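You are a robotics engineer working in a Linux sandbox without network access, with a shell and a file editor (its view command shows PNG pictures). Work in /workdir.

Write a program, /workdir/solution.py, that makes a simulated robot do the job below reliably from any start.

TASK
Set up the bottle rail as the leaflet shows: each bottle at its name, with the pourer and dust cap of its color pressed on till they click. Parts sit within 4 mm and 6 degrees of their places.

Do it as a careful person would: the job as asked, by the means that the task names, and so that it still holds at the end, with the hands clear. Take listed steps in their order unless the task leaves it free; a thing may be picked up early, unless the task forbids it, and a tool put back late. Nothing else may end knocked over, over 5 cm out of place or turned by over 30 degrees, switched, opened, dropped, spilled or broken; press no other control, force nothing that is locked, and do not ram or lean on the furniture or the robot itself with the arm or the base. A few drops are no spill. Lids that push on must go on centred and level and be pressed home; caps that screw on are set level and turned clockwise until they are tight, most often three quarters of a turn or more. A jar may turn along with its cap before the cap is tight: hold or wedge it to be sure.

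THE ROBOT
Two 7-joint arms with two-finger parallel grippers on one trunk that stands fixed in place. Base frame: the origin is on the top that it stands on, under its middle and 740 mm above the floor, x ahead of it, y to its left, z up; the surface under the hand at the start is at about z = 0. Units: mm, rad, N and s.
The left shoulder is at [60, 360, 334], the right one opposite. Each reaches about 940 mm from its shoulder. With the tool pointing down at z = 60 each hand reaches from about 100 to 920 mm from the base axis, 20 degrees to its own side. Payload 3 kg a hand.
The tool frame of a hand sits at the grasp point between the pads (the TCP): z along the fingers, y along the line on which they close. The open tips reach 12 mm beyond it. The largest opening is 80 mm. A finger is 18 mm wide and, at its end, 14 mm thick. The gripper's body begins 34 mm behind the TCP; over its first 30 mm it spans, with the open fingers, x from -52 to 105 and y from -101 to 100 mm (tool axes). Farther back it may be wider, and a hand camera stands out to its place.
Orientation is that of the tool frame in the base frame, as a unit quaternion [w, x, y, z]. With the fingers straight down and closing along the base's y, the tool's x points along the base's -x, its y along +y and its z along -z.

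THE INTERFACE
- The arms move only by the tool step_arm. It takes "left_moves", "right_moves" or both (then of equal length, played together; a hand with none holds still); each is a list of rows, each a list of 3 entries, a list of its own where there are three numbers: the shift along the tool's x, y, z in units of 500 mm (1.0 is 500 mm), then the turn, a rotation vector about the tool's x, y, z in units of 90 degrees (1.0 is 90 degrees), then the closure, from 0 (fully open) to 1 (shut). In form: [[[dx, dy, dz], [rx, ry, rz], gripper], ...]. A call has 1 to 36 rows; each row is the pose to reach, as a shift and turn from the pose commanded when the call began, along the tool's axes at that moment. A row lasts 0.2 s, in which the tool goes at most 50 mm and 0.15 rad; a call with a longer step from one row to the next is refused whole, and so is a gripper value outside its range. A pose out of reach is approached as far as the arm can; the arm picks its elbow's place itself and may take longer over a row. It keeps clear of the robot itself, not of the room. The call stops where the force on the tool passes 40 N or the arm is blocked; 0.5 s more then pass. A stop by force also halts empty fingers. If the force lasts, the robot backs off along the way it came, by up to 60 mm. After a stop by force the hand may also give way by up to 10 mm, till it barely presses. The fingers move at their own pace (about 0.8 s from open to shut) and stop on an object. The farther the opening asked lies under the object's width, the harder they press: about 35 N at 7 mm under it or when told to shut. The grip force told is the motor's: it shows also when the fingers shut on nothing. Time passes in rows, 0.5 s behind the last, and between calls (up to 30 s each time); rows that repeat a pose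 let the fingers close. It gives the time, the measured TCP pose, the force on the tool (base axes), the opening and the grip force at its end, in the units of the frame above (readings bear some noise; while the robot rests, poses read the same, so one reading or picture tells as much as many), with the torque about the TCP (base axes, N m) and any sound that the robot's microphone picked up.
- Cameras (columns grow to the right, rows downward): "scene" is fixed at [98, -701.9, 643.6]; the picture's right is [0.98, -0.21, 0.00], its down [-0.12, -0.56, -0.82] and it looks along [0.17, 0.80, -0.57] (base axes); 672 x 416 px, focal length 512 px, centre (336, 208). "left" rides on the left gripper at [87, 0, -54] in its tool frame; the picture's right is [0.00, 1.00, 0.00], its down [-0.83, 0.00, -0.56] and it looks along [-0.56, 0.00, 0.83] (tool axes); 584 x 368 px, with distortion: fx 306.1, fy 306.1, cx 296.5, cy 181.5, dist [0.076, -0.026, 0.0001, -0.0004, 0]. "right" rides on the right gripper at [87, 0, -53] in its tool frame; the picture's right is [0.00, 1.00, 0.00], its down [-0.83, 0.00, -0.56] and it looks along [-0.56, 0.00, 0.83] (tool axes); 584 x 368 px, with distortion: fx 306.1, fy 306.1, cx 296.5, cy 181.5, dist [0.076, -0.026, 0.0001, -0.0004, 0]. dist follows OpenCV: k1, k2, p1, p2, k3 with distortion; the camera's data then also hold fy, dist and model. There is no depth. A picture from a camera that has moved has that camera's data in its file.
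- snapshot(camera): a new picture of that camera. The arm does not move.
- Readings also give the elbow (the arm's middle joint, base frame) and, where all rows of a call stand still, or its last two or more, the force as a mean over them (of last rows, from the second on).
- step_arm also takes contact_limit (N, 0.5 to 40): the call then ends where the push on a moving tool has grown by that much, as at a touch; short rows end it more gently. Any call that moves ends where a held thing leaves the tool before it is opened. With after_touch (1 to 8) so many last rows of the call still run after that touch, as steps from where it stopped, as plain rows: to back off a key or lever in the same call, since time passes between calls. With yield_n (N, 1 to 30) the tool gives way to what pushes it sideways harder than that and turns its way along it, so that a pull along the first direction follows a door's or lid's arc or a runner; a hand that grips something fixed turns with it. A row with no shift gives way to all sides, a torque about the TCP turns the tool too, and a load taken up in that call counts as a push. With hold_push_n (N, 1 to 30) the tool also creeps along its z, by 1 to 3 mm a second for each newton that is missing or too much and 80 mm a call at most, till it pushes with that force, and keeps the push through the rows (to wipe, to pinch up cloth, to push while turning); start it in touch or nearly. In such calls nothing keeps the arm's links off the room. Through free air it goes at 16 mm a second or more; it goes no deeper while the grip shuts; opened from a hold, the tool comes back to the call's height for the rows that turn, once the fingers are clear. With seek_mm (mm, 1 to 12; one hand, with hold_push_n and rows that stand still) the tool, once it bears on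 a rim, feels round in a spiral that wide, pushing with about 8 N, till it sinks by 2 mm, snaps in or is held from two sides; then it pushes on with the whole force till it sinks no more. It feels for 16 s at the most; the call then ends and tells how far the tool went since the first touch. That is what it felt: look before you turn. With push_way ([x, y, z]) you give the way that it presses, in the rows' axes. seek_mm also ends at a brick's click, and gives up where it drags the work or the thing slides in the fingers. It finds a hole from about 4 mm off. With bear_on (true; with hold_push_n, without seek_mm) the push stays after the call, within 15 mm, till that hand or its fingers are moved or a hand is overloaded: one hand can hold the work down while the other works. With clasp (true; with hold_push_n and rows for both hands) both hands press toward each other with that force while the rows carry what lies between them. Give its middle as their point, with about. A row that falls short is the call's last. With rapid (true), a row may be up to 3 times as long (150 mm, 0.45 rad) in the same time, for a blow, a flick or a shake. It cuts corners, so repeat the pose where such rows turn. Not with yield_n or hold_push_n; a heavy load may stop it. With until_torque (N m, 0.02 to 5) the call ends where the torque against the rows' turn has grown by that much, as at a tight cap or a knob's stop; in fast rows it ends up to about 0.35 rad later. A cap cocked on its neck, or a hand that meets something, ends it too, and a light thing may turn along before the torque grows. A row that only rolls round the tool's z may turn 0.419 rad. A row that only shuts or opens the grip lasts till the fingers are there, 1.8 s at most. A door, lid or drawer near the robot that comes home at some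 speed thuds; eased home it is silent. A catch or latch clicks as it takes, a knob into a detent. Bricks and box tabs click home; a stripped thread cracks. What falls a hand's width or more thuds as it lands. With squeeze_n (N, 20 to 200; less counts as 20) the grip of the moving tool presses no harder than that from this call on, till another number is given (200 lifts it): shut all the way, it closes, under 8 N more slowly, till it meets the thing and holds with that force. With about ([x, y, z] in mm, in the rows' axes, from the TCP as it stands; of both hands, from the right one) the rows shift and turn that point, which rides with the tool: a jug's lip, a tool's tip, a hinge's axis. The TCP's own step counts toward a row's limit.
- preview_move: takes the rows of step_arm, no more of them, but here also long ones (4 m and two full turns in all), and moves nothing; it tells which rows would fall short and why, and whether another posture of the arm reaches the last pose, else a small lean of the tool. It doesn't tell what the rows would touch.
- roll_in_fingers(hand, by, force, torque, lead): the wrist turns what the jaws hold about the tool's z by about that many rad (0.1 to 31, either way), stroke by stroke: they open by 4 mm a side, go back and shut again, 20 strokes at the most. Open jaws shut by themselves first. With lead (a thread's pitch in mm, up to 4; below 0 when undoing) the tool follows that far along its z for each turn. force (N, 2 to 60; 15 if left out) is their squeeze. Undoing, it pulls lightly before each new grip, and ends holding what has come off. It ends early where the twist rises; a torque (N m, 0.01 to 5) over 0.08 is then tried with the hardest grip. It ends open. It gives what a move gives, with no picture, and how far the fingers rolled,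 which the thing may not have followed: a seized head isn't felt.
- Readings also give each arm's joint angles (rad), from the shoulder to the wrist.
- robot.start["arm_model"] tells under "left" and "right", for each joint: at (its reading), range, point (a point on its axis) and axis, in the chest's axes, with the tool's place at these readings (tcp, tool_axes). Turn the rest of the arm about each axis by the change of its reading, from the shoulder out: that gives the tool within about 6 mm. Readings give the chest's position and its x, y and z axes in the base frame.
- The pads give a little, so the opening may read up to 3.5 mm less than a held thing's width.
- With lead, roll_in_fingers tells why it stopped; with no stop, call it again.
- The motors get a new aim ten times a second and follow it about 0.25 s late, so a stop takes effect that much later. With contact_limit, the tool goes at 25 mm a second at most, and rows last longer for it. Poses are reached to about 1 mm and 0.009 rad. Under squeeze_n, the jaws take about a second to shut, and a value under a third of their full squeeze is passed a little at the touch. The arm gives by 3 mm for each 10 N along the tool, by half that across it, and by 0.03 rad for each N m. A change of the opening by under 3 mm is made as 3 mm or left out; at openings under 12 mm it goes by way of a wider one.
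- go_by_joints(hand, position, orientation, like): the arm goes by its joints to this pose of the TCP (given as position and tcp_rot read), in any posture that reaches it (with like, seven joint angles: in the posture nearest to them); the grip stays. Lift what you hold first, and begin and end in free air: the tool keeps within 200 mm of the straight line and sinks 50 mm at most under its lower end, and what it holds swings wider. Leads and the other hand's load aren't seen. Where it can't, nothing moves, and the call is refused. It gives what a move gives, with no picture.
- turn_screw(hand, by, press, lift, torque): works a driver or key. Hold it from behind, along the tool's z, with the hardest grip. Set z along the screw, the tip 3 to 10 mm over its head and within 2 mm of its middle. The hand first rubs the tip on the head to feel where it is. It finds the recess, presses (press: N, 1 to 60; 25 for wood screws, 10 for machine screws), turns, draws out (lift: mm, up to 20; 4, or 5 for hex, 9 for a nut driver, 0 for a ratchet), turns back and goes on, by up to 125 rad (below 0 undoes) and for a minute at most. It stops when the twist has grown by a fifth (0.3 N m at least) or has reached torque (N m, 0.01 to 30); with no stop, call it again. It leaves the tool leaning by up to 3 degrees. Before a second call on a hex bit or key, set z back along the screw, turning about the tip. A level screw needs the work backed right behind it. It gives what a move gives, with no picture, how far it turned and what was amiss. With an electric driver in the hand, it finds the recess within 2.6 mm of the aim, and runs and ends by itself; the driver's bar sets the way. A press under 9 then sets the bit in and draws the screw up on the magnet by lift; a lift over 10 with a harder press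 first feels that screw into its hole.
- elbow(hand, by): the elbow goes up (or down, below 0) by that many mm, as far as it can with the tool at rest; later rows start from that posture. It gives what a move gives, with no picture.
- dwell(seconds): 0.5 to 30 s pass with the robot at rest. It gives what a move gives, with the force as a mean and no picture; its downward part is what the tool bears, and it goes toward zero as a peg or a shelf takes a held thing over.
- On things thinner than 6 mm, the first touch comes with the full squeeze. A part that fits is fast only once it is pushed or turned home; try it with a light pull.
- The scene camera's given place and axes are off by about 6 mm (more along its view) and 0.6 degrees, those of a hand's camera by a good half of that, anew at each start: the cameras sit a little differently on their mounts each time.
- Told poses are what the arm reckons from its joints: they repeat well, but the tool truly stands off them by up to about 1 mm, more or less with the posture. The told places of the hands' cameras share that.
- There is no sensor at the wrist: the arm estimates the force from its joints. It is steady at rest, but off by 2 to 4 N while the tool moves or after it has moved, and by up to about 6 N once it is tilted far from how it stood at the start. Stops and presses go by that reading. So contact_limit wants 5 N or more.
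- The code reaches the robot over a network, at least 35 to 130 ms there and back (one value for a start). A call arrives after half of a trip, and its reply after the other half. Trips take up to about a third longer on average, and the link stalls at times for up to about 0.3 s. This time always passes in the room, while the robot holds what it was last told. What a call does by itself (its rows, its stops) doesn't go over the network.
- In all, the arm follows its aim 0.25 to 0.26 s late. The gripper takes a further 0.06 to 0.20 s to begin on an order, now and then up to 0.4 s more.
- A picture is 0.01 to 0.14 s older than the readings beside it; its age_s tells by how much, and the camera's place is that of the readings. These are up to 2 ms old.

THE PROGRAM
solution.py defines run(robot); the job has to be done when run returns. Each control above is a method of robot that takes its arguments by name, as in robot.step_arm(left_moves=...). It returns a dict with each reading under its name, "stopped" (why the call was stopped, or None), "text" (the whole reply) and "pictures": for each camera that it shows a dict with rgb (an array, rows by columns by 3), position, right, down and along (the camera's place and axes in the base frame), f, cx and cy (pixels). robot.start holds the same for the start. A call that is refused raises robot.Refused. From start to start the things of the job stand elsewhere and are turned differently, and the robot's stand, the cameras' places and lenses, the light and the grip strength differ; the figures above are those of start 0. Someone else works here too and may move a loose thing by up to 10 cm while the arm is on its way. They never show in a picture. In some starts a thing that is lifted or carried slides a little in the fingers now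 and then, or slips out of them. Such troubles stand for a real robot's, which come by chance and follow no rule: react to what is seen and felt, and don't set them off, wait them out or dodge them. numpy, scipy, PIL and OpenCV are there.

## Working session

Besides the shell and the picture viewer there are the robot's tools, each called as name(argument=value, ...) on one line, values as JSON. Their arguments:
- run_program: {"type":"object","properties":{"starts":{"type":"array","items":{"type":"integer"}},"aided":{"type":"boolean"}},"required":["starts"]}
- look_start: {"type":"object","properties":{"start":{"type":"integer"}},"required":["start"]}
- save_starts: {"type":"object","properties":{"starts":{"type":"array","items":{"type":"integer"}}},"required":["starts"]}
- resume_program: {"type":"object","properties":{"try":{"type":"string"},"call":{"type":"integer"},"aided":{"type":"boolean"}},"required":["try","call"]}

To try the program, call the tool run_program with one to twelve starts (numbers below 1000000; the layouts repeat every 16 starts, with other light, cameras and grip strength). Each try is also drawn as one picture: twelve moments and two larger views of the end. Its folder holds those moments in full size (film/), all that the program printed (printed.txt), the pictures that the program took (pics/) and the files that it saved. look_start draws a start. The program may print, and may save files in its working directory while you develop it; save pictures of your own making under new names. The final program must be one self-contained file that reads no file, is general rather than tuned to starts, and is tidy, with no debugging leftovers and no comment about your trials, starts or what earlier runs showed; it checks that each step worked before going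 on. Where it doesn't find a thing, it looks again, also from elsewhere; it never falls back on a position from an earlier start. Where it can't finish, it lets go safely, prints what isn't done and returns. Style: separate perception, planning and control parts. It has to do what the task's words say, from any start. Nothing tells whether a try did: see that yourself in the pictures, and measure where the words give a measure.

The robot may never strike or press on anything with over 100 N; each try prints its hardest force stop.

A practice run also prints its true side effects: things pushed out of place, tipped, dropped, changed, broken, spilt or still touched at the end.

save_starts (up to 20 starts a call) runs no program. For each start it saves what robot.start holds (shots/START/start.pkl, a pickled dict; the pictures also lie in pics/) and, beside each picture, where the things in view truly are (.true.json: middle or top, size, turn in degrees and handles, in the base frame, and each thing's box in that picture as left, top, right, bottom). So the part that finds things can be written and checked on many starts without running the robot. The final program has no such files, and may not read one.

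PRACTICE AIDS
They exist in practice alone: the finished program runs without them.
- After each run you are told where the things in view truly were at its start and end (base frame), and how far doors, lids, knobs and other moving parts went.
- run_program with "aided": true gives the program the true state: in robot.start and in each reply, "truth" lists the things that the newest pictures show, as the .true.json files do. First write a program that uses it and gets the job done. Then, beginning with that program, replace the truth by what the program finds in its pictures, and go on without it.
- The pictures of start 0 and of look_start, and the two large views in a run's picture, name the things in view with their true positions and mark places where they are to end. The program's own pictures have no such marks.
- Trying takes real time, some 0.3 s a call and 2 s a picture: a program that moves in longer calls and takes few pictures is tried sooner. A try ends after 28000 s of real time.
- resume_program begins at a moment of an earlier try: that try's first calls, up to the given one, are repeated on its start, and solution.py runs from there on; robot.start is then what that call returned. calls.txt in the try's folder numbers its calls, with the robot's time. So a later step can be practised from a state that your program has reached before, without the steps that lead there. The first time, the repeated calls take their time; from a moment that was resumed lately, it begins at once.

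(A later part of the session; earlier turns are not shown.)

```bash
cd /workdir && cat src/see2.py src/see3.py
```

```text
def pad_outline(opening):
    """The edges of the two dark finger pads that the hand's camera sees, in the tool's axes."""
    edges = []
    for side in (-1.0, 1.0):
        mirror, face = np.array([1.0, side, 1.0]), np.array([0.0, side * opening / 2, 0.0])
        for start, end, count in PAD_EDGES:
            edges.append(straight_edge(face + mirror * start, face + mirror * end,
                                       face + mirror * (2, 3, 0), "dark", count, on_finger=True))
    return edges


def calibrate_mount(picture, told):
    """The camera's true pose in the tool's axes, from where its picture shows the pads."""
    picture, outline = picture.seen_from(told, ORIGIN), pad_outline(picture.opening)
    shift = best_shift(picture, ORIGIN, outline, lattice(*[np.arange(-16, 16.1, 1.6)] * 3), 3.0)

    def place(values):
        turn = turn_by(values[3:])
        return Pose(told.position - turn @ told.position + shift + values[:3], turn)

    fit = fit_outline([picture], place, lambda *_: outline, [8, 8, 8, 0.005, 0.005, 0.005], (6, 4, 2, 2))
    return fit.pose.relative(told), fit.support
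def top_outline(size, shown_by):
    half_length, half_width, height = size[0] / 2, size[1] / 2, size[2]
    corners = np.array([(-half_length, -half_width, height), (half_length, -half_width, height),
                        (half_length, half_width, height), (-half_length, half_width, height)])
    return [straight_edge(corners[i], corners[(i + 1) % 4], (0, 0, height), shown_by,
                          int(size[i % 2] / 6)) for i in range(4)]


def rail_outline():
    return top_outline(RAIL_SIZE, "pale") + [
        round_edge(np.array([offset, 0.0, RAIL_SIZE[2]]), WELL_RADIUS, "bright", 32, hole=True)
        for offset in WELL_OFFSETS]


def leaflet_outline(up_to):
    """The foot of the leaflet's front, and its two leaning sides up to that height."""
    half_width, half_depth, height = LEAFLET_SIZE[0] / 2, LEAFLET_SIZE[1] / 2, LEAFLET_SIZE[2]
    left, right = np.array([-half_width, -half_depth, 0]), np.array([half_width, -half_depth, 0])
    rise, inside = np.array([0, half_depth * up_to / height, up_to]), (0, -half_depth / 2, height / 2)
    return [straight_edge(start, end, inside, "pale", int(np.linalg.norm(end - start) / 6))
            for start, end in ((left, right), (left, left + rise), (right, right + rise))]


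def search_table(pictures, outline, height, full_turn, count=5):
    """The poses on the table at which a level outline at that height meets edges best."""
    cell = 4.0
    xs, ys = np.arange(-80, 880, cell), np.arange(-760, 840, cell)
    grid = np.stack(np.meshgrid(xs, ys, [height], indexing="ij"), -1)[:, :, 0]
    falls = {edge.shown_by: np.zeros(grid.shape[:2], complex) for edge in outline}
    views = np.zeros(grid.shape[:2])
    for picture in pictures:
        pixels = picture.project(grid)
        seen = cv2.erode(np.uint8(picture.sample("open", pixels) > 0.99), np.ones((5, 5)))
        views += seen
        for name in falls:
            along_x, along_y = np.gradient(cv2.GaussianBlur(picture.sample(name, pixels), (0, 0), 1.0))
            fall = -(along_x + 1j * along_y)
            falls[name] += seen * fall / (np.abs(fall) + 0.03)
    spectra = {name: np.fft.fft2(fall / np.maximum(views, 1)) for name, fall in falls.items()}

    best, best_angle = np.full(views.shape, -np.inf), np.zeros(views.shape)
    for angle in np.arange(0, 2 * np.pi if full_turn else np.pi, 0.045):
        stamps = {name: np.zeros(views.shape, complex) for name in falls}
        for edge in outline:
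            normals = np.cross(edge.tangents, UP)
            normals *= np.sign(((edge.points - edge.inside) * normals).sum(axis=1, keepdims=True))
            cells = np.round(edge.points @ turn_z(angle).T / cell).astype(int)
            np.add.at(stamps[edge.shown_by], (cells[:, 0], cells[:, 1]),
                      (normals[:, 0] + 1j * normals[:, 1]) * np.exp(1j * angle))
        score = np.fft.ifft2(sum(spectra[name] * np.fft.fft2(stamps[name]).conj() for name in falls)).real
        best_angle[score > best] = angle
        best = np.maximum(best, score)

    poses = []
    for _ in range(count):
        peak = np.unravel_index(best.argmax(), best.shape)
        poses.append(Pose(grid[peak] * [1, 1, 0], turn_z(best_angle[peak])))
        best[np.linalg.norm(grid - grid[peak], axis=-1) < 30] = -np.inf
    return poses


def fit_fixture(pictures, pose, outline, reaches):
    def place(values):
        return Pose(pose.position + [values[0], values[1], 0], pose.rotation @ turn_z(values[2]))

    return fit_outline(pictures, place, lambda *_: outline, [20, 20, 0.1], reaches)


def find_fixture(pictures, name):
    """The best fit of the rail, the drying block or the leaflet."""
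    if name == "leaflet":
        guesses = search_table(pictures, leaflet_outline(25), 0.0, True)
        outline, reaches = leaflet_outline(150), (20, 10, 5, 3)
    else:
        outline = rail_outline() if name == "rail" else top_outline(BLOCK_SIZE, "bright")
        guesses, reaches = search_table(pictures, outline, outline[0].points[0, 2], False), (5, 3, 2)
    return max((fit_fixture(pictures, guess, outline, reaches) for guess in guesses),
               key=lambda fit: fit.support * np.sqrt(fit.points))


def read_plates(pictures, rail):
    """The colours of the name plates in the order of the wells, or None if they weren't seen."""
    spots = np.array([(x, 0.0, z) for x in np.linspace(-26, 26, 7) for z in (19, 27, 35)])
    for side in (-1.0, 1.0):
        shades, weights = np.zeros((4, 4)), np.full((4, 1), 1e-6)
        for well, offset in enumerate(WELL_OFFSETS):
            points = rail.to_base(spots + [offset, side * RAIL_SIZE[1] / 2, 0])
            for picture in pictures:
                facing = unit(picture.camera.position - points[0]) @ rail.rotation[:, 1] * side
                pixels = picture.project(points[picture.shows(points)])
                if facing > 0.2 and len(pixels):
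                    shades[well] += [facing * picture.sample(colour, pixels).sum() for colour in COLOURS]
                    weights[well] += facing * len(pixels)
        shades /= weights
        wells, ranked = shades.argmax(axis=0), np.sort(shades, axis=0)
        if weights.min() > 2 and len(set(wells)) == 4 and (ranked[-1] - ranked[-2]).min() > 0.15:
            return [COLOURS[index] for index in np.argsort(wells)]
    return None


def bottle_outline(part, picture):
    """The dark ring of a bottle's rim and the near half of its label's two edges."""
    eye, top = part.pose.to_local(picture.camera.position), RIM_HEIGHT * UP
    edges = [round_edge(top, RIM_RADII[0], "dark", 24, hole=True), round_edge(top, RIM_RADII[1], "dark", 24)]
    for height in LABEL:
        ring = round_edge(height * UP, 26.0, part.colour, 48)
        near = (unit(eye - ring.points) * ring.points * [1, 1, 0]).sum(axis=1) / 26.0 > 0.15
        points = ring.points[near]
        edges.append(Edge(points, ring.tangents[near], points + (np.mean(LABEL) - height) * UP, part.colour))
    return [edge for edge in edges if len(edge.points)]


def part_outline(part, picture):
    """The visible outline of a part's coloured and dark pieces."""
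    if part.kind == "bottle":
        return bottle_outline(part, picture)
    hulls = []
    for _, profile in part.shape.bands:
        points = np.concatenate([circle(height * UP, radius, 28) for height, radius in profile])
        pixels = picture.project(part.pose.to_base(points))
        order = cv2.convexHull(pixels.astype(np.float32), returnPoints=False)[:, 0]
        order = np.r_[order, order[0]]
        hulls.append((points[order], pixels[order]))
    eye_height = part.pose.to_local(picture.camera.position)[2]
    edges = []
    for index, ((shown_by, profile), (points, pixels)) in enumerate(zip(part.shape.bands, hulls)):
        if shown_by is None:
            continue
        way = np.r_[0, np.cumsum(np.linalg.norm(np.diff(pixels, axis=0), axis=1))]
        stations = np.linspace(0, way[-1], int(np.clip(way[-1] / 2, 8, 70)), endpoint=False)
        here, ahead = (np.stack([np.interp(stations + lead, way, column, period=way[-1] + 1e-6)
                                 for column in points.T], 1) for lead in (0.0, 0.5))
        spots = picture.project(part.pose.to_base(here))
        keep = np.ones(len(here), bool)
        for other, (other_shown_by, other_profile) in enumerate(part.shape.bands):
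            joint = other_profile[0][0] if other > index else other_profile[-1][0]
            in_front = (eye_height > joint) == (other > index)
            if other != index and (in_front or other_shown_by == shown_by):
                keep &= depth_inside(hulls[other][1], spots) < (-1.0 if other_shown_by != shown_by else 0.0)
        inside = np.mean([profile[0][0], profile[-1][0]]) * UP
        if keep.any():
            edges.append(Edge(here[keep], unit(ahead - here + 1e-9)[keep], inside,
                              part.colour if shown_by == "colour" else shown_by))
    return edges


def depth_inside(polygon, pixels):
    """How far pixels lie inside a closed convex polygon as cv2.convexHull orders it."""
    inward = unit(np.diff(polygon, axis=0)[:, ::-1] * [-1.0, 1.0] + 1e-9)
    return (pixels @ inward.T - (polygon[:-1] * inward).sum(axis=1)).min(axis=1)


def fit_part(pictures, part, axes, spread, reaches):
    """Shifts and turns a part, along and about the given axes, till its outline fits."""
    def place(values):
        turn = turn_by(axes @ values[3:])
        return Pose(part.middle + axes @ values[:3] + turn @ (part.pose.position - part.middle),
                    turn @ part.pose.rotation)

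    pictures = [picture for picture in pictures
                if picture.shows([part.middle, part.point(0), part.point(part.shape.length)]).any()]
    fit = fit_outline(pictures, place, lambda pose, picture: part_outline(part.at(pose), picture),
                      spread, reaches)
    return replace(part, pose=fit.pose, score=fit.support * min(fit.points / 25, 1.0))


def reaches_for(picture, part, millimetres):
    """Narrowing search widths in pixels, for a part that may be so far from its supposed place."""
    reach = np.clip(millimetres * picture.focal[0] / np.linalg.norm(part.middle - picture.camera.position), 3, 24)
    return reach, reach / 2, max(reach / 4, 2), 2


def fit_resting(pictures, part, reaches):
    spread = [10, 10, 0.5, 0.005, 0.005, 1e-4] if part.standing else [10, 10, 0.5, 1e-4, 0.03, 0.3]
    return fit_part(pictures, part, turn_z(part.azimuth), spread, reaches)


def colour_spots(picture, colour):
    """The middle pixel and the area of each patch of that colour."""
    patches = cv2.morphologyEx(np.uint8((picture.maps[colour] > 0.55) & (picture.maps["open"] > 0)),
                               cv2.MORPH_CLOSE, np.ones((3, 3)))
    _, _, statistics, middles = cv2.connectedComponentsWithStats(patches)
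    return [(middle, row[4]) for middle, row in zip(middles[1:], statistics[1:]) if row[4] >= 25]


def first_glance(picture, part):
    """A quick measure of how well a guessed part covers its colours in the picture."""
    score = 0.0
    for shown_by, profile in part.shape.bands:
        if shown_by:
            heights = np.linspace(profile[0][0], profile[-1][0], 5)
            pixels = picture.project(part.point(heights[:, None]))
            score += picture.sample(part.colour if shown_by == "colour" else shown_by, pixels).clip(0, 1).mean()
    return score


def guesses_at(picture, kind, colour, pixel, area):
    """The ways in which a part of that kind could rest so as to show as this patch."""
    guesses = []
    for elevation, height in SHAPES[kind].rests:
        middle = picture.on_plane(pixel, height)
        scale = picture.focal[0] / picture.camera.to_local(middle)[2]
        least, most = SHAPES[kind].patch
        if not least < area / scale ** 2 < most:
            continue
        if kind == "bottle":
            middle += 18 * unit((middle - picture.camera.position) * [1, 1, 0])
        if elevation == STANDING:
            guesses.append(resting(kind, colour, middle, 0.0, elevation))
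            continue
        turned = [resting(kind, colour, middle, azimuth, elevation) for azimuth in np.arange(24) * np.pi / 12]
        scores = np.array([first_glance(picture, part) for part in turned])
        best = int((scores + (np.roll(scores, 1) + np.roll(scores, -1)) / 2).argmax())
        guesses += [turned[best]] + ([turned[best - 12]] if kind == "cap" else [])
    return guesses


def sightings(picture, kind, colour, allowed):
    """All the places where the picture shows something like such a part."""
    for pixel, area in colour_spots(picture, colour):
        guesses = [part for part in guesses_at(picture, kind, colour, pixel, area) if allowed(part)]
        if guesses:
            reaches = reaches_for(picture, guesses[0], 14 if kind == "bottle" else 5)
            yield max((fit_resting([picture], part, reaches) for part in guesses), key=lambda part: part.score)
```

```bash
cd /workdir && cat src/see4.py src/ctl.py src/job.py
```

```text
SEEN = 0.4
SEEN_WELL = 0.6


def in_sight(eye, target, tree, short_by=15.0):
    """Whether the line from the eye to the target passes clear of the tree's points."""
    length = np.linalg.norm(target - eye)
    line = target + np.arange(short_by, length, 4.0)[:, None] * (eye - target) / length
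    return not np.isfinite(tree.query(line, distance_upper_bound=7.5)[0]).any()


def on_line_of_sight(picture, part, other):
    """Whether the other part covers the pixel at which this one's middle would show."""
    if picture.camera.to_local(other.middle)[2] < 20:
        return False
    hull = cv2.convexHull(picture.project(other.surface()).astype(np.float32))
    return cv2.pointPolygonTest(hull, tuple(map(float, picture.project(part.middle))), True) > -2


def tracked(picture, part):
    """Fits of a part at its last known place and, for a bottle, wherever its outline suits best."""
    starts = [part]
    if part.kind == "bottle":
        steps = np.arange(-120, 121, 4.0)
        shift = best_shift(picture, part.pose, part_outline(part, picture), lattice(steps, steps, [0.0]), 2.5)
        starts.append(part.at(part.pose.shifted(shift)))
    return [fit_resting([picture], start, reaches_for(picture, start, 6)) for start in starts]


def find_parts(pictures, scene, wanted, within=np.inf):
    """The best sighting of each wanted (kind, colour), no farther than that from its last place."""
    fixtures = cKDTree(np.concatenate(replace(scene, block=None, parts={}).surface()))
    candidates = []
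    for (kind, colour), picture in product(wanted, pictures):
        known = scene.parts.get(f"{colour} {kind}")

        def allowed(part):
            return (np.abs(part.middle[:2]).max() < 900
                    and (known is None or np.linalg.norm((part.middle - known.middle)[:2]) < within)
                    and in_sight(picture.camera.position, part.middle, fixtures))

        parts = list(sightings(picture, kind, colour, allowed))
        if known and picture.shows([known.middle])[0]:
            parts += [part for part in tracked(picture, known) if allowed(part)]
        for part in parts:
            if part.score > SEEN:
                jointly = fit_resting(pictures, part, (3, 2, 2)) if len(pictures) > 1 else part
                candidates.append((replace(jointly, score=(part.score + jointly.score) / 2), picture))

    names, found = {f"{colour} {kind}" for kind, colour in wanted}, {}
    others = [part for name, part in scene.parts.items() if name not in names]
    for part, picture in sorted(candidates, key=lambda entry: -entry[0].score):
        rivals = [other for other in others + list(found.values()) if other.kind != part.kind or other.colour != part.colour]
        if part.score > SEEN and part.name not in found and not any(
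                on_line_of_sight(picture, part, other) if other.colour == part.colour
                else part.kind == other.kind == "bottle" and np.linalg.norm(part.middle - other.middle) < 40
                for other in rivals):
            found[part.name] = part
    return found


def measure_held(picture, held):
    """The held part in the tool's axes, as the picture shows it. It may have slid or turned."""
    picture = picture.seen_from(picture.tool.relative(picture.camera), ORIGIN)
    spread, best = [4, 0.7, 4, 0.04, 0.15, 0.04], None
    for slide, turn in sorted(product((0, -7, 7), (0, -0.25, 0.25, -0.55, 0.55)),
                              key=lambda start: abs(start[0]) / 20 + abs(start[1])):
        start = held.at(Pose(ORIGIN.position, turn_y(turn)).carry(held.pose.shifted(slide * held.axis)))
        fit = fit_part([picture], start, np.eye(3), spread, reaches_for(picture, start, 5))
        if best is None or fit.score > best.score + 0.05:
            best = fit
        if best.score > 0.75:
            break
    return best


def measure_seated(picture, part):
    """A part that stands in the rail or on another, at the place where the picture shows it."""
    return fit_part([picture], part, np.eye(3), [3, 3, 0.7, 0.003, 0.003, 1e-4], reaches_for(picture, part, 5))


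def measure_rail(pictures, rail):
    return fit_fixture(pictures, rail, rail_outline(), (10, 5, 3, 2))
class Mishap(Exception):
    """A step did not go as it should."""


class Link:
    """The calls to the robot, its latest readings, and the count of clicks that it has heard."""

    def __init__(self, robot):
        self.robot, self.readings, self.clicks = robot, dict(robot.start), 0

    def call(self, control, **arguments):
        try:
            reply = getattr(self.robot, control)(**arguments)
        except self.robot.Refused as refusal:
            raise Mishap(f"a move was refused: {refusal}") from refusal
        self.readings.update(reply)
        self.clicks += "snap" in str(reply.get("heard"))
        return reply


def told_camera(shot):
    axes = np.transpose([shot["right"], shot["down"], shot["along"]])
    return Pose(np.array(shot["position"], float), Rotation.from_matrix(axes).as_matrix())


class Arm:
    """One arm with its gripper and its camera."""

    FULL_OPENING = 80.0
    CAP_OPENING = 11.5

    def __init__(self, link, hand):
        self.link, self.hand = link, hand
        self.kinematics = Kinematics(link.readings["arm_model"][hand], np.array(link.readings["chest position"]))
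        self.aim, self.asked_opening, self.held = self.tool, self.FULL_OPENING, None
        shot = link.readings["pictures"][hand]
        self.told_mount = self.mount = self.tool.relative(told_camera(shot))
        self.calibrated = False
        self.calibrate(Picture(shot, self.mount, ORIGIN, self.opening))

        side = np.sign(self.kinematics.shoulder[1])
        rest = Pose(self.kinematics.shoulder + [270, 200 * side, 110], tool_rotation(0.5 * side))
        postures = self.kinematics.postures(rest)
        self.home = postures[np.abs(postures[:, [2, 4]]).sum(axis=1).argmin()]

    def reading(self, name):
        return np.array(self.link.readings[f"{self.hand}_{name}"], float)

    @property
    def tool(self):
        return Pose(self.reading("position"), Rotation.from_quat(np.roll(self.reading("tcp_rot"), -1)).as_matrix())

    @property
    def joints(self):
        return self.reading("joint angles")

    @property
    def opening(self):
        return float(self.reading("gripper_width"))

    @property
    def at_home(self):
        return np.abs(self.joints - self.home).max() < 0.2

    @property
    def carried(self):
        """The held part in the base frame."""
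        return self.held.at(self.tool.carry(self.held.pose))

    # ---- Camera

    def calibrate(self, picture):
        mount, support = calibrate_mount(picture, self.told_mount)
        if support > 0.65:
            self.mount, self.calibrated = mount, True

    def look(self):
        self.link.call("dwell", seconds=0.5)
        shot = self.link.call("snapshot", camera=self.hand)["pictures"][self.hand]
        tool = told_camera(shot).carry(self.told_mount.relative(ORIGIN))
        if not self.calibrated and self.held is None:
            self.calibrate(Picture(shot, self.mount, ORIGIN, self.opening))
        return Picture(shot, tool.carry(self.mount), tool, self.opening)

    # ---- Moves

    def step(self, poses, **options):
        """Sends the poses as rows. Returns whether the tool got to the last."""
        rows = [[(local.position / 500).tolist(),
                 (Rotation.from_matrix(local.rotation).as_rotvec() / (np.pi / 2)).tolist(),
                 1 - self.asked_opening / self.FULL_OPENING] for local in map(self.aim.relative, poses)]
        reply = self.link.call("step_arm", **{f"{self.hand}_moves": rows}, **options)
        return self.arrived(poses[-1], reply)

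    def arrived(self, pose, reply):
        distance, angle = pose.gap(self.tool)
        there = not reply["stopped"] and distance < 4 and angle < 0.06
        self.aim = pose if there else self.tool
        if self.held and not self.grips():
            name, self.held = self.held.name, None
            raise Mishap(f"the {name} slipped out of the fingers")
        return there

    def move(self, *corners):
        """Goes along straight lines through free air."""
        corners = [self.aim, *corners]
        poses = [pose for a, b in zip(corners, corners[1:]) for pose in straight_line(a, b, 30)]
        for first in range(0, len(poses), 30):
            if not self.step(poses[first:first + 30]):
                raise Mishap(f"the {self.hand} arm stopped short")

    def feel_to(self, pose, limit):
        """Goes slowly straight to the pose till the push grows by limit. Returns the way left."""
        self.step(straight_line(self.aim, pose, 8)[:36], contact_limit=limit)
        return pose.gap(self.tool)[0]

    def travel(self, waypoints):
        """Goes by its joints through the postures."""
        for joints in waypoints:
            pose = self.kinematics.pose(joints)
            quaternion = np.roll(Rotation.from_matrix(pose.rotation).as_quat(), 1)
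            reply = self.link.call("go_by_joints", hand=self.hand, position=pose.position.tolist(),
                                   orientation=quaternion.tolist(), like=joints.tolist())
            if not self.arrived(pose, reply):
                raise Mishap(f"the {self.hand} arm stopped short")

    def come(self, visit):
        """Goes to the near end of the visit's way in."""
        self.travel(visit.waypoints)
        if len(visit.way_in) > 1:
            self.move(visit.way_in[0])

    # ---- Gripper

    def set_opening(self, opening):
        if abs(opening - self.asked_opening) > 0.5:
            self.asked_opening = opening
            self.step([self.aim])

    def grips(self):
        return self.opening > 3 and self.reading("grasp_force") > 0.7

    def take_hold(self, part):
        """Shuts the fingers on the part; on a cap, which is soft, only till they feel it."""
        held = part.at(self.tool.relative(part.pose))
        if part.kind == "cap":
            opening = width_in_fingers(held)
            while opening > self.CAP_OPENING and self.reading("grasp_force") < 1.5:
                opening = opening - 4 if opening > self.CAP_OPENING + 7 else self.CAP_OPENING
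                self.set_opening(opening)
        else:
            self.set_opening(0.0)
        if not self.grips():
            raise Mishap(f"the fingers missed the {part.name}")
        self.held = held.at(held.pose.shifted([0.0, -held.middle[1], 0.0]))

    def let_go(self, opening):
        self.held = None
        self.set_opening(opening)
# Views that together cover the table: the hand, the camera's place and the place that it looks at.
SURVEY = (
    ("right", (285, -300, 470), (300, -300, 0)),
    ("right", (295, 0, 470), (310, 0, 0)),
    ("right", (385, -150, 495), (540, -110, 0)),
    ("left", (290, 230, 560), (310, 230, 0)),
    ("left", (390, 315, 540), (540, 290, 0)),
    ("left", (290, 480, 560), (310, 480, 0)),
)
WIDER_SURVEY = (
    ("right", (430, -380, 480), (560, -420, 0)),
    ("right", (330, -150, 450), (140, -130, 0)),
    ("left", (330, 130, 450), (140, 130, 0)),
    ("left", (450, 480, 520), (540, 540, 0)),
)
FIXTURE_SUPPORT = {"rail": 0.35, "leaflet": 0.3, "block": 0.34}
PARTS = [(kind, colour) for kind in SHAPES for colour in COLOURS]
MOST_TRIES = 8
TOUCH = 8.0
PRESSES = (22.0, 32.0)
NEAR = 38.0


class Job:
    """The job, step by step. One arm works at a time, while the other waits at its home."""

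    def __init__(self, robot):
        self.link = Link(robot)
        self.arms = {hand: Arm(self.link, hand) for hand in ("right", "left")}
        self.stand = stand_surface([arm.kinematics.shoulder for arm in self.arms.values()])
        self.scene = Scene()
        self.seated, self.lost = set(), set()
        self.tries, self.moved_aside = Counter(), Counter()

    # ---- Sharing the room

    def other(self, arm):
        return next(other for other in self.arms.values() if other is not arm)

    def planner(self, arm, other_at_home=True):
        other = self.other(arm)
        surface = other.kinematics.surface(other.home if other_at_home else other.joints)
        return Planner(arm.kinematics, arm.joints, self.scene, np.vstack([self.stand, surface]), arm.held)

    def go_home(self, arm):
        if not arm.at_home:
            waypoints = self.planner(arm, other_at_home=False).joint_way(arm.home)
            if not waypoints:
                raise Mishap(f"the {arm.hand} arm has no free way home")
            arm.travel(waypoints)

    def come(self, arm, visit):
        self.go_home(self.other(arm))
        arm.come(visit)

    # ---- Looking

    def view(self, eye, target, arms=None, azimuths=AZIMUTHS[::3]):
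        """Pictures of the target from that place: one, or none if no arm gets its camera there."""
        eye, target = np.array(eye, float), np.array(target, float)
        for arm in arms or sorted(self.arms.values(), key=lambda arm: -eye[1] * arm.kinematics.shoulder[1]):
            visit = self.planner(arm).plan_pose([viewing_pose(eye, target, azimuth, arm.mount) for azimuth in azimuths])
            if visit:
                self.come(arm, visit)
                arm.set_opening(arm.FULL_OPENING)
                return [arm.look()]
        return []

    def survey(self, views):
        return [picture for hand, eye, target in views
                for picture in self.view(eye, target, [self.arms[hand]], (0.0, np.pi))]

    def find_fixtures(self, pictures):
        fits = {name: find_fixture(pictures, name) for name in FIXTURE_SUPPORT}
        poses = {name: fit.pose for name, fit in fits.items() if fit.support > FIXTURE_SUPPORT[name]}
        self.scene = replace(self.scene, **poses)
        return len(poses) == len(fits)

    def note(self, found):
        self.scene = replace(self.scene, parts={**self.scene.parts, **found})
        self.lost -= set(found)

    def loose(self):
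        return [(kind, colour) for kind, colour in PARTS if f"{colour} {kind}" not in self.seated]

    def read_rail(self, pictures):
        """Looks at the rail from its sides, till it is measured from near and its names are read."""
        for (along, aside, height), side in product(((0, 190, 330), (0, 110, 380), (-120, 200, 300), (120, 200, 300)),
                                                    (1, -1)):
            rail = self.scene.rail
            side *= np.sign(rail.rotation[:2, 1] @ [-1, -1])
            views = self.view(rail.to_base([along, side * aside, height]), rail.to_base(30 * UP))
            fit = measure_rail(views, rail)
            if fit.support > FIXTURE_SUPPORT["rail"]:
                pictures = pictures + views
                self.scene = replace(self.scene, rail=fit.pose, plates=read_plates(pictures, fit.pose))
                if self.scene.plates:
                    return
        raise Mishap("the names on the rail could not be read")

    def get_to_know_the_table(self):
        for arm in self.arms.values():
            arm.move(arm.aim.shifted([-30.0, 0.0, max(420 - arm.aim.position[2], 0.0)]))
        pictures = self.survey(SURVEY)
        if not self.find_fixtures(pictures):
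            pictures += self.survey(WIDER_SURVEY)
            self.find_fixtures(pictures)
        if self.scene.rail is None or self.scene.leaflet is None:
            raise Mishap("the rail or the leaflet was not found")
        self.note(find_parts(pictures, self.scene, PARTS))
        self.lost = {f"{colour} {kind}" for kind, colour in PARTS} - set(self.scene.parts)
        if self.lost:
            self.note(find_parts(pictures + self.survey(WIDER_SURVEY), self.scene, PARTS))
        self.read_rail(pictures)

    def search(self, kind, colour):
        """Looks for a loose part: round its last known place, then all over the table."""
        name = f"{colour} {kind}"
        last = self.scene.parts.get(name)
        views = [(None, eye, target) for _, eye, target in SURVEY + WIDER_SURVEY]
        if last:
            spot = last.middle * [1, 1, 0]
            views.sort(key=lambda view: np.linalg.norm(view[2] - spot))
            views[:0] = [(None, spot + offset, spot) for offset in ((40, 0, 440), (0, -130, 420), (0, 130, 420))]
        for _, eye, target in views:
            found = find_parts(self.view(eye, target), self.scene, [(kind, colour)])
            if found and found[name].score > SEEN_WELL - 0.1:
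                self.note(found)
                return
        self.tries[name] += MOST_TRIES // 2
        raise Mishap(f"the {name} is nowhere to be seen")

    # ---- Taking

    def choose(self, parts):
        """The arm, part and visit to go on with, and whether the part is only to be moved aside."""
        best, limit = None, np.inf
        arms = sorted(self.arms.values(), key=lambda arm: arm.at_home)
        planners = {arm: self.planner(arm) for arm in arms}
        for aside, arm, part in product((False, True), arms, parts):
            cost = 0.5 * arm.at_home + 0.3 * self.tries[part.name] + aside * (3.0 + 2 * self.moved_aside[part.name])
            if cost + 0.5 < limit and not (aside and part.standing):
                plan = planners[arm].plan_grab if aside else planners[arm].plan_take
                visit = plan(part, limit - cost)
                if visit:
                    best, limit = (arm, part, visit, aside), cost + visit.cost
        return best

    def sight(self, arm, part):
        """Looks at a part from over it, and notes where it and its neighbours are."""
        found = find_parts([arm.look()], self.scene, self.loose(), within=170)
        self.note({name: seen for name, seen in found.items() if seen.score > SEEN_WELL or name == part.name})
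        if part.name not in found:
            self.lost.add(part.name)
            raise Mishap(f"the {part.name} is not where it was")
        return found[part.name]

    def retake_plan(self, arm, visit, planned, seen):
        """The visit fitted to where the part is now seen."""
        distance, angle = visit.grasp.pose(planned).gap(visit.grasp.pose(seen))
        fitted = self.planner(arm).later(arm.joints, self.scene.without(seen)).taking(seen, visit.grasp)
        if distance > 15 or angle > 0.3 or angle_between(planned.axis, seen.axis) > 0.3 or not np.isfinite(fitted.cost):
            raise Mishap(f"the {seen.name} lies otherwise than planned")
        return replace(fitted, way_out=fitted.way_out[:len(visit.way_out)])

    def take(self, arm, part, visit):
        """Takes the part and lifts it. Returns it as it lay."""
        self.come(arm, visit)
        arm.set_opening(max(visit.opening, 50.0))
        seen = self.sight(arm, part)
        visit = self.retake_plan(arm, visit, part, seen)
        try:
            arm.move(backed_off(visit.goal, NEAR))
            picture = arm.look()
            closer = fit_resting([picture], seen, reaches_for(picture, seen, 5))
            if closer.score < SEEN or np.linalg.norm(closer.middle - seen.middle) > 5:
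                raise Mishap(f"the {part.name} has moved")
            visit = self.retake_plan(arm, visit, seen, closer)
            arm.set_opening(visit.opening)
            arm.move(backed_off(visit.goal, NEAR - 8))
            if arm.feel_to(visit.goal, TOUCH) > 3:
                raise Mishap(f"the fingers met something before the {part.name}")
            arm.take_hold(closer)
        except Mishap:
            arm.set_opening(max(visit.opening, arm.opening))
            arm.move(visit.way_in[0])
            raise
        self.scene = self.scene.without(part)
        arm.move(visit.way_out[0], visit.way_out[-1])
        return closer

    # ---- Placing

    def check_hold(self, arm, picture):
        """Takes over the held part's pose from the picture. Returns by how much it has turned."""
        before, seen = arm.held, measure_held(picture, arm.held)
        if seen.score > SEEN:
            arm.held = seen
        return angle_between(before.axis, arm.held.axis)

    def check_seat(self, arm, picture):
        """Takes over from the picture where the thing stands that is to receive the held part."""
        picture, held = picture.behind([arm.carried]), arm.held
        if held.kind == "bottle":
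            fit = measure_rail([picture.behind(self.scene.parts.values())], self.scene.rail)
            if fit.support > SEEN_WELL and fit.points > 40:
                self.scene = replace(self.scene, rail=fit.pose)
        else:
            below = measure_seated(picture, self.scene.parts[f"{held.colour} {BELOW[held.kind]}"])
            if below.score > SEEN_WELL:
                self.scene = self.scene.with_part(below)

    def bring_over_seat(self, arm):
        for _ in range(3):
            visit = self.planner(arm).plan_place()
            if not visit:
                break
            self.go_home(self.other(arm))
            arm.travel(visit.waypoints)
            if self.check_hold(arm, arm.look()) < 0.2:
                return visit
        raise Mishap(f"the {arm.held.name} cannot be put on as it is held")

    def line_up(self, arm):
        """Brings the held part upright just over its seat. Returns the tool's pose for seating it."""
        goal = seated_pose(arm.held, self.scene.seat(arm.held), arm.aim.rotation)
        hover = (arm.held.shape.seat[1] + 12) * UP
        for _ in range(4):
            above = goal.shifted(hover)
            arm.move(above.shifted(max(arm.aim.position[2] - above.position[2], 0.0) * UP), above)
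            picture = arm.look()
            self.check_hold(arm, picture)
            self.check_seat(arm, picture)
            goal = seated_pose(arm.held, self.scene.seat(arm.held), arm.aim.rotation)
            distance, angle = above.gap(goal.shifted(hover))
            if distance < 4 and angle < 0.08:
                break
        return goal, hover

    def push_home(self, arm, goal):
        """Lowers the held part onto its seat. Returns whether it is home."""
        clicks = self.link.clicks
        if arm.held.kind == "bottle":
            return arm.feel_to(goal.shifted(-5 * UP), TOUCH) < 11
        if arm.feel_to(goal.shifted(3 * UP), TOUCH) < 7:
            for force in PRESSES:
                arm.feel_to(goal.shifted(-8 * UP), force)
                if self.link.clicks > clicks:
                    break
        return self.link.clicks > clicks

    def seat(self, arm):
        """Puts the held part on its seat and lets go."""
        visit = self.bring_over_seat(arm)
        for offset in [np.zeros(3), np.zeros(3), *circle(np.zeros(3), 3.0, 4)]:
            goal, hover = self.line_up(arm)
            arm.move(goal.shifted(hover + offset))
            if self.push_home(arm, goal.shifted(offset)):
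                break
            arm.move(goal.shifted(hover + offset))
        else:
            arm.move(goal.shifted(APPROACH * UP))
            raise Mishap(f"the {arm.held.name} does not go home")
        part = arm.held.at(Pose(self.scene.seat(arm.held), np.eye(3)))
        self.scene = self.scene.with_part(part)
        self.seated.add(part.name)
        arm.let_go(visit.opening)
        arm.move(arm.aim.shifted(30 * UP))
        seen = measure_seated(arm.look(), part)
        if seen.score > SEEN:
            self.scene = self.scene.with_part(seen)
        arm.move(goal.shifted(visit.way_out[-1].position - visit.goal.position))

    def put_down(self, arm, part):
        """Puts the held part down, to rest like the given one."""
        visit = self.planner(arm).plan_put_down(part)
        if not visit:
            raise Mishap(f"the {part.name} cannot be put down")
        self.come(arm, visit)
        arm.move(visit.goal.shifted(30 * UP))
        arm.feel_to(visit.goal, TOUCH)
        self.scene = self.scene.with_part(part)
        arm.let_go(max(visit.opening, arm.opening + 8))
        arm.move(visit.way_out[-1])

    # ---- The steps of the leaflet

    def handle(self, arm, part, visit, aside):
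        """Takes a part to its seat or aside. If that fails while it is held, puts it back."""
        try:
            part = self.take(arm, part, visit)
            if aside:
                self.moved_aside[part.name] += 1
                takers = [self.planner(taker) for taker in self.arms.values()]
                self.put_down(arm, plan_move_aside(part, self.planner(arm), takers) or part)
            else:
                self.seat(arm)
                print(f"The {part.name} is in place.")
        except Mishap:
            if arm.held:
                self.put_down(arm, part)
            elif part.name not in self.scene.parts:
                self.scene = self.scene.with_part(part.at(Pose(arm.tool.position * [1, 1, 0], part.pose.rotation)))
                self.lost.add(part.name)
            raise

    def pending(self, kind):
        """The colours whose part of that kind can go on next."""
        return [colour for colour in COLOURS
                if f"{colour} {kind}" not in self.seated and self.tries[f"{colour} {kind}"] < MOST_TRIES
                and (kind == "bottle" or f"{colour} {BELOW[kind]}" in self.seated)]

    def set_all(self, kind):
        while self.pending(kind):
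            try:
                for colour in self.pending(kind):
                    if f"{colour} {kind}" in self.lost:
                        self.tries[f"{colour} {kind}"] += 1
                        self.search(kind, colour)
                choice = self.choose([self.scene.parts[f"{colour} {kind}"] for colour in self.pending(kind)])
                if not choice:
                    print(f"No arm can get at the remaining {kind}s.")
                    return
                self.tries[choice[1].name] += 1
                self.handle(*choice)
            except Mishap as mishap:
                print(f"Trying again: {mishap}.")

    def finish(self):
        for arm in sorted(self.arms.values(), key=lambda arm: arm.at_home):
            self.go_home(arm)


def run(robot):
    job = Job(robot)
    try:
        job.get_to_know_the_table()
        for kind in SHAPES:
            job.set_all(kind)
        job.finish()
    except Mishap as mishap:
        print(f"Stopped: {mishap}.")
    undone = [f"{colour} {kind}" for kind, colour in job.loose()]
    print(f"Not done: {', '.join(undone)}." if undone else "The bottle rail is set up.")
```

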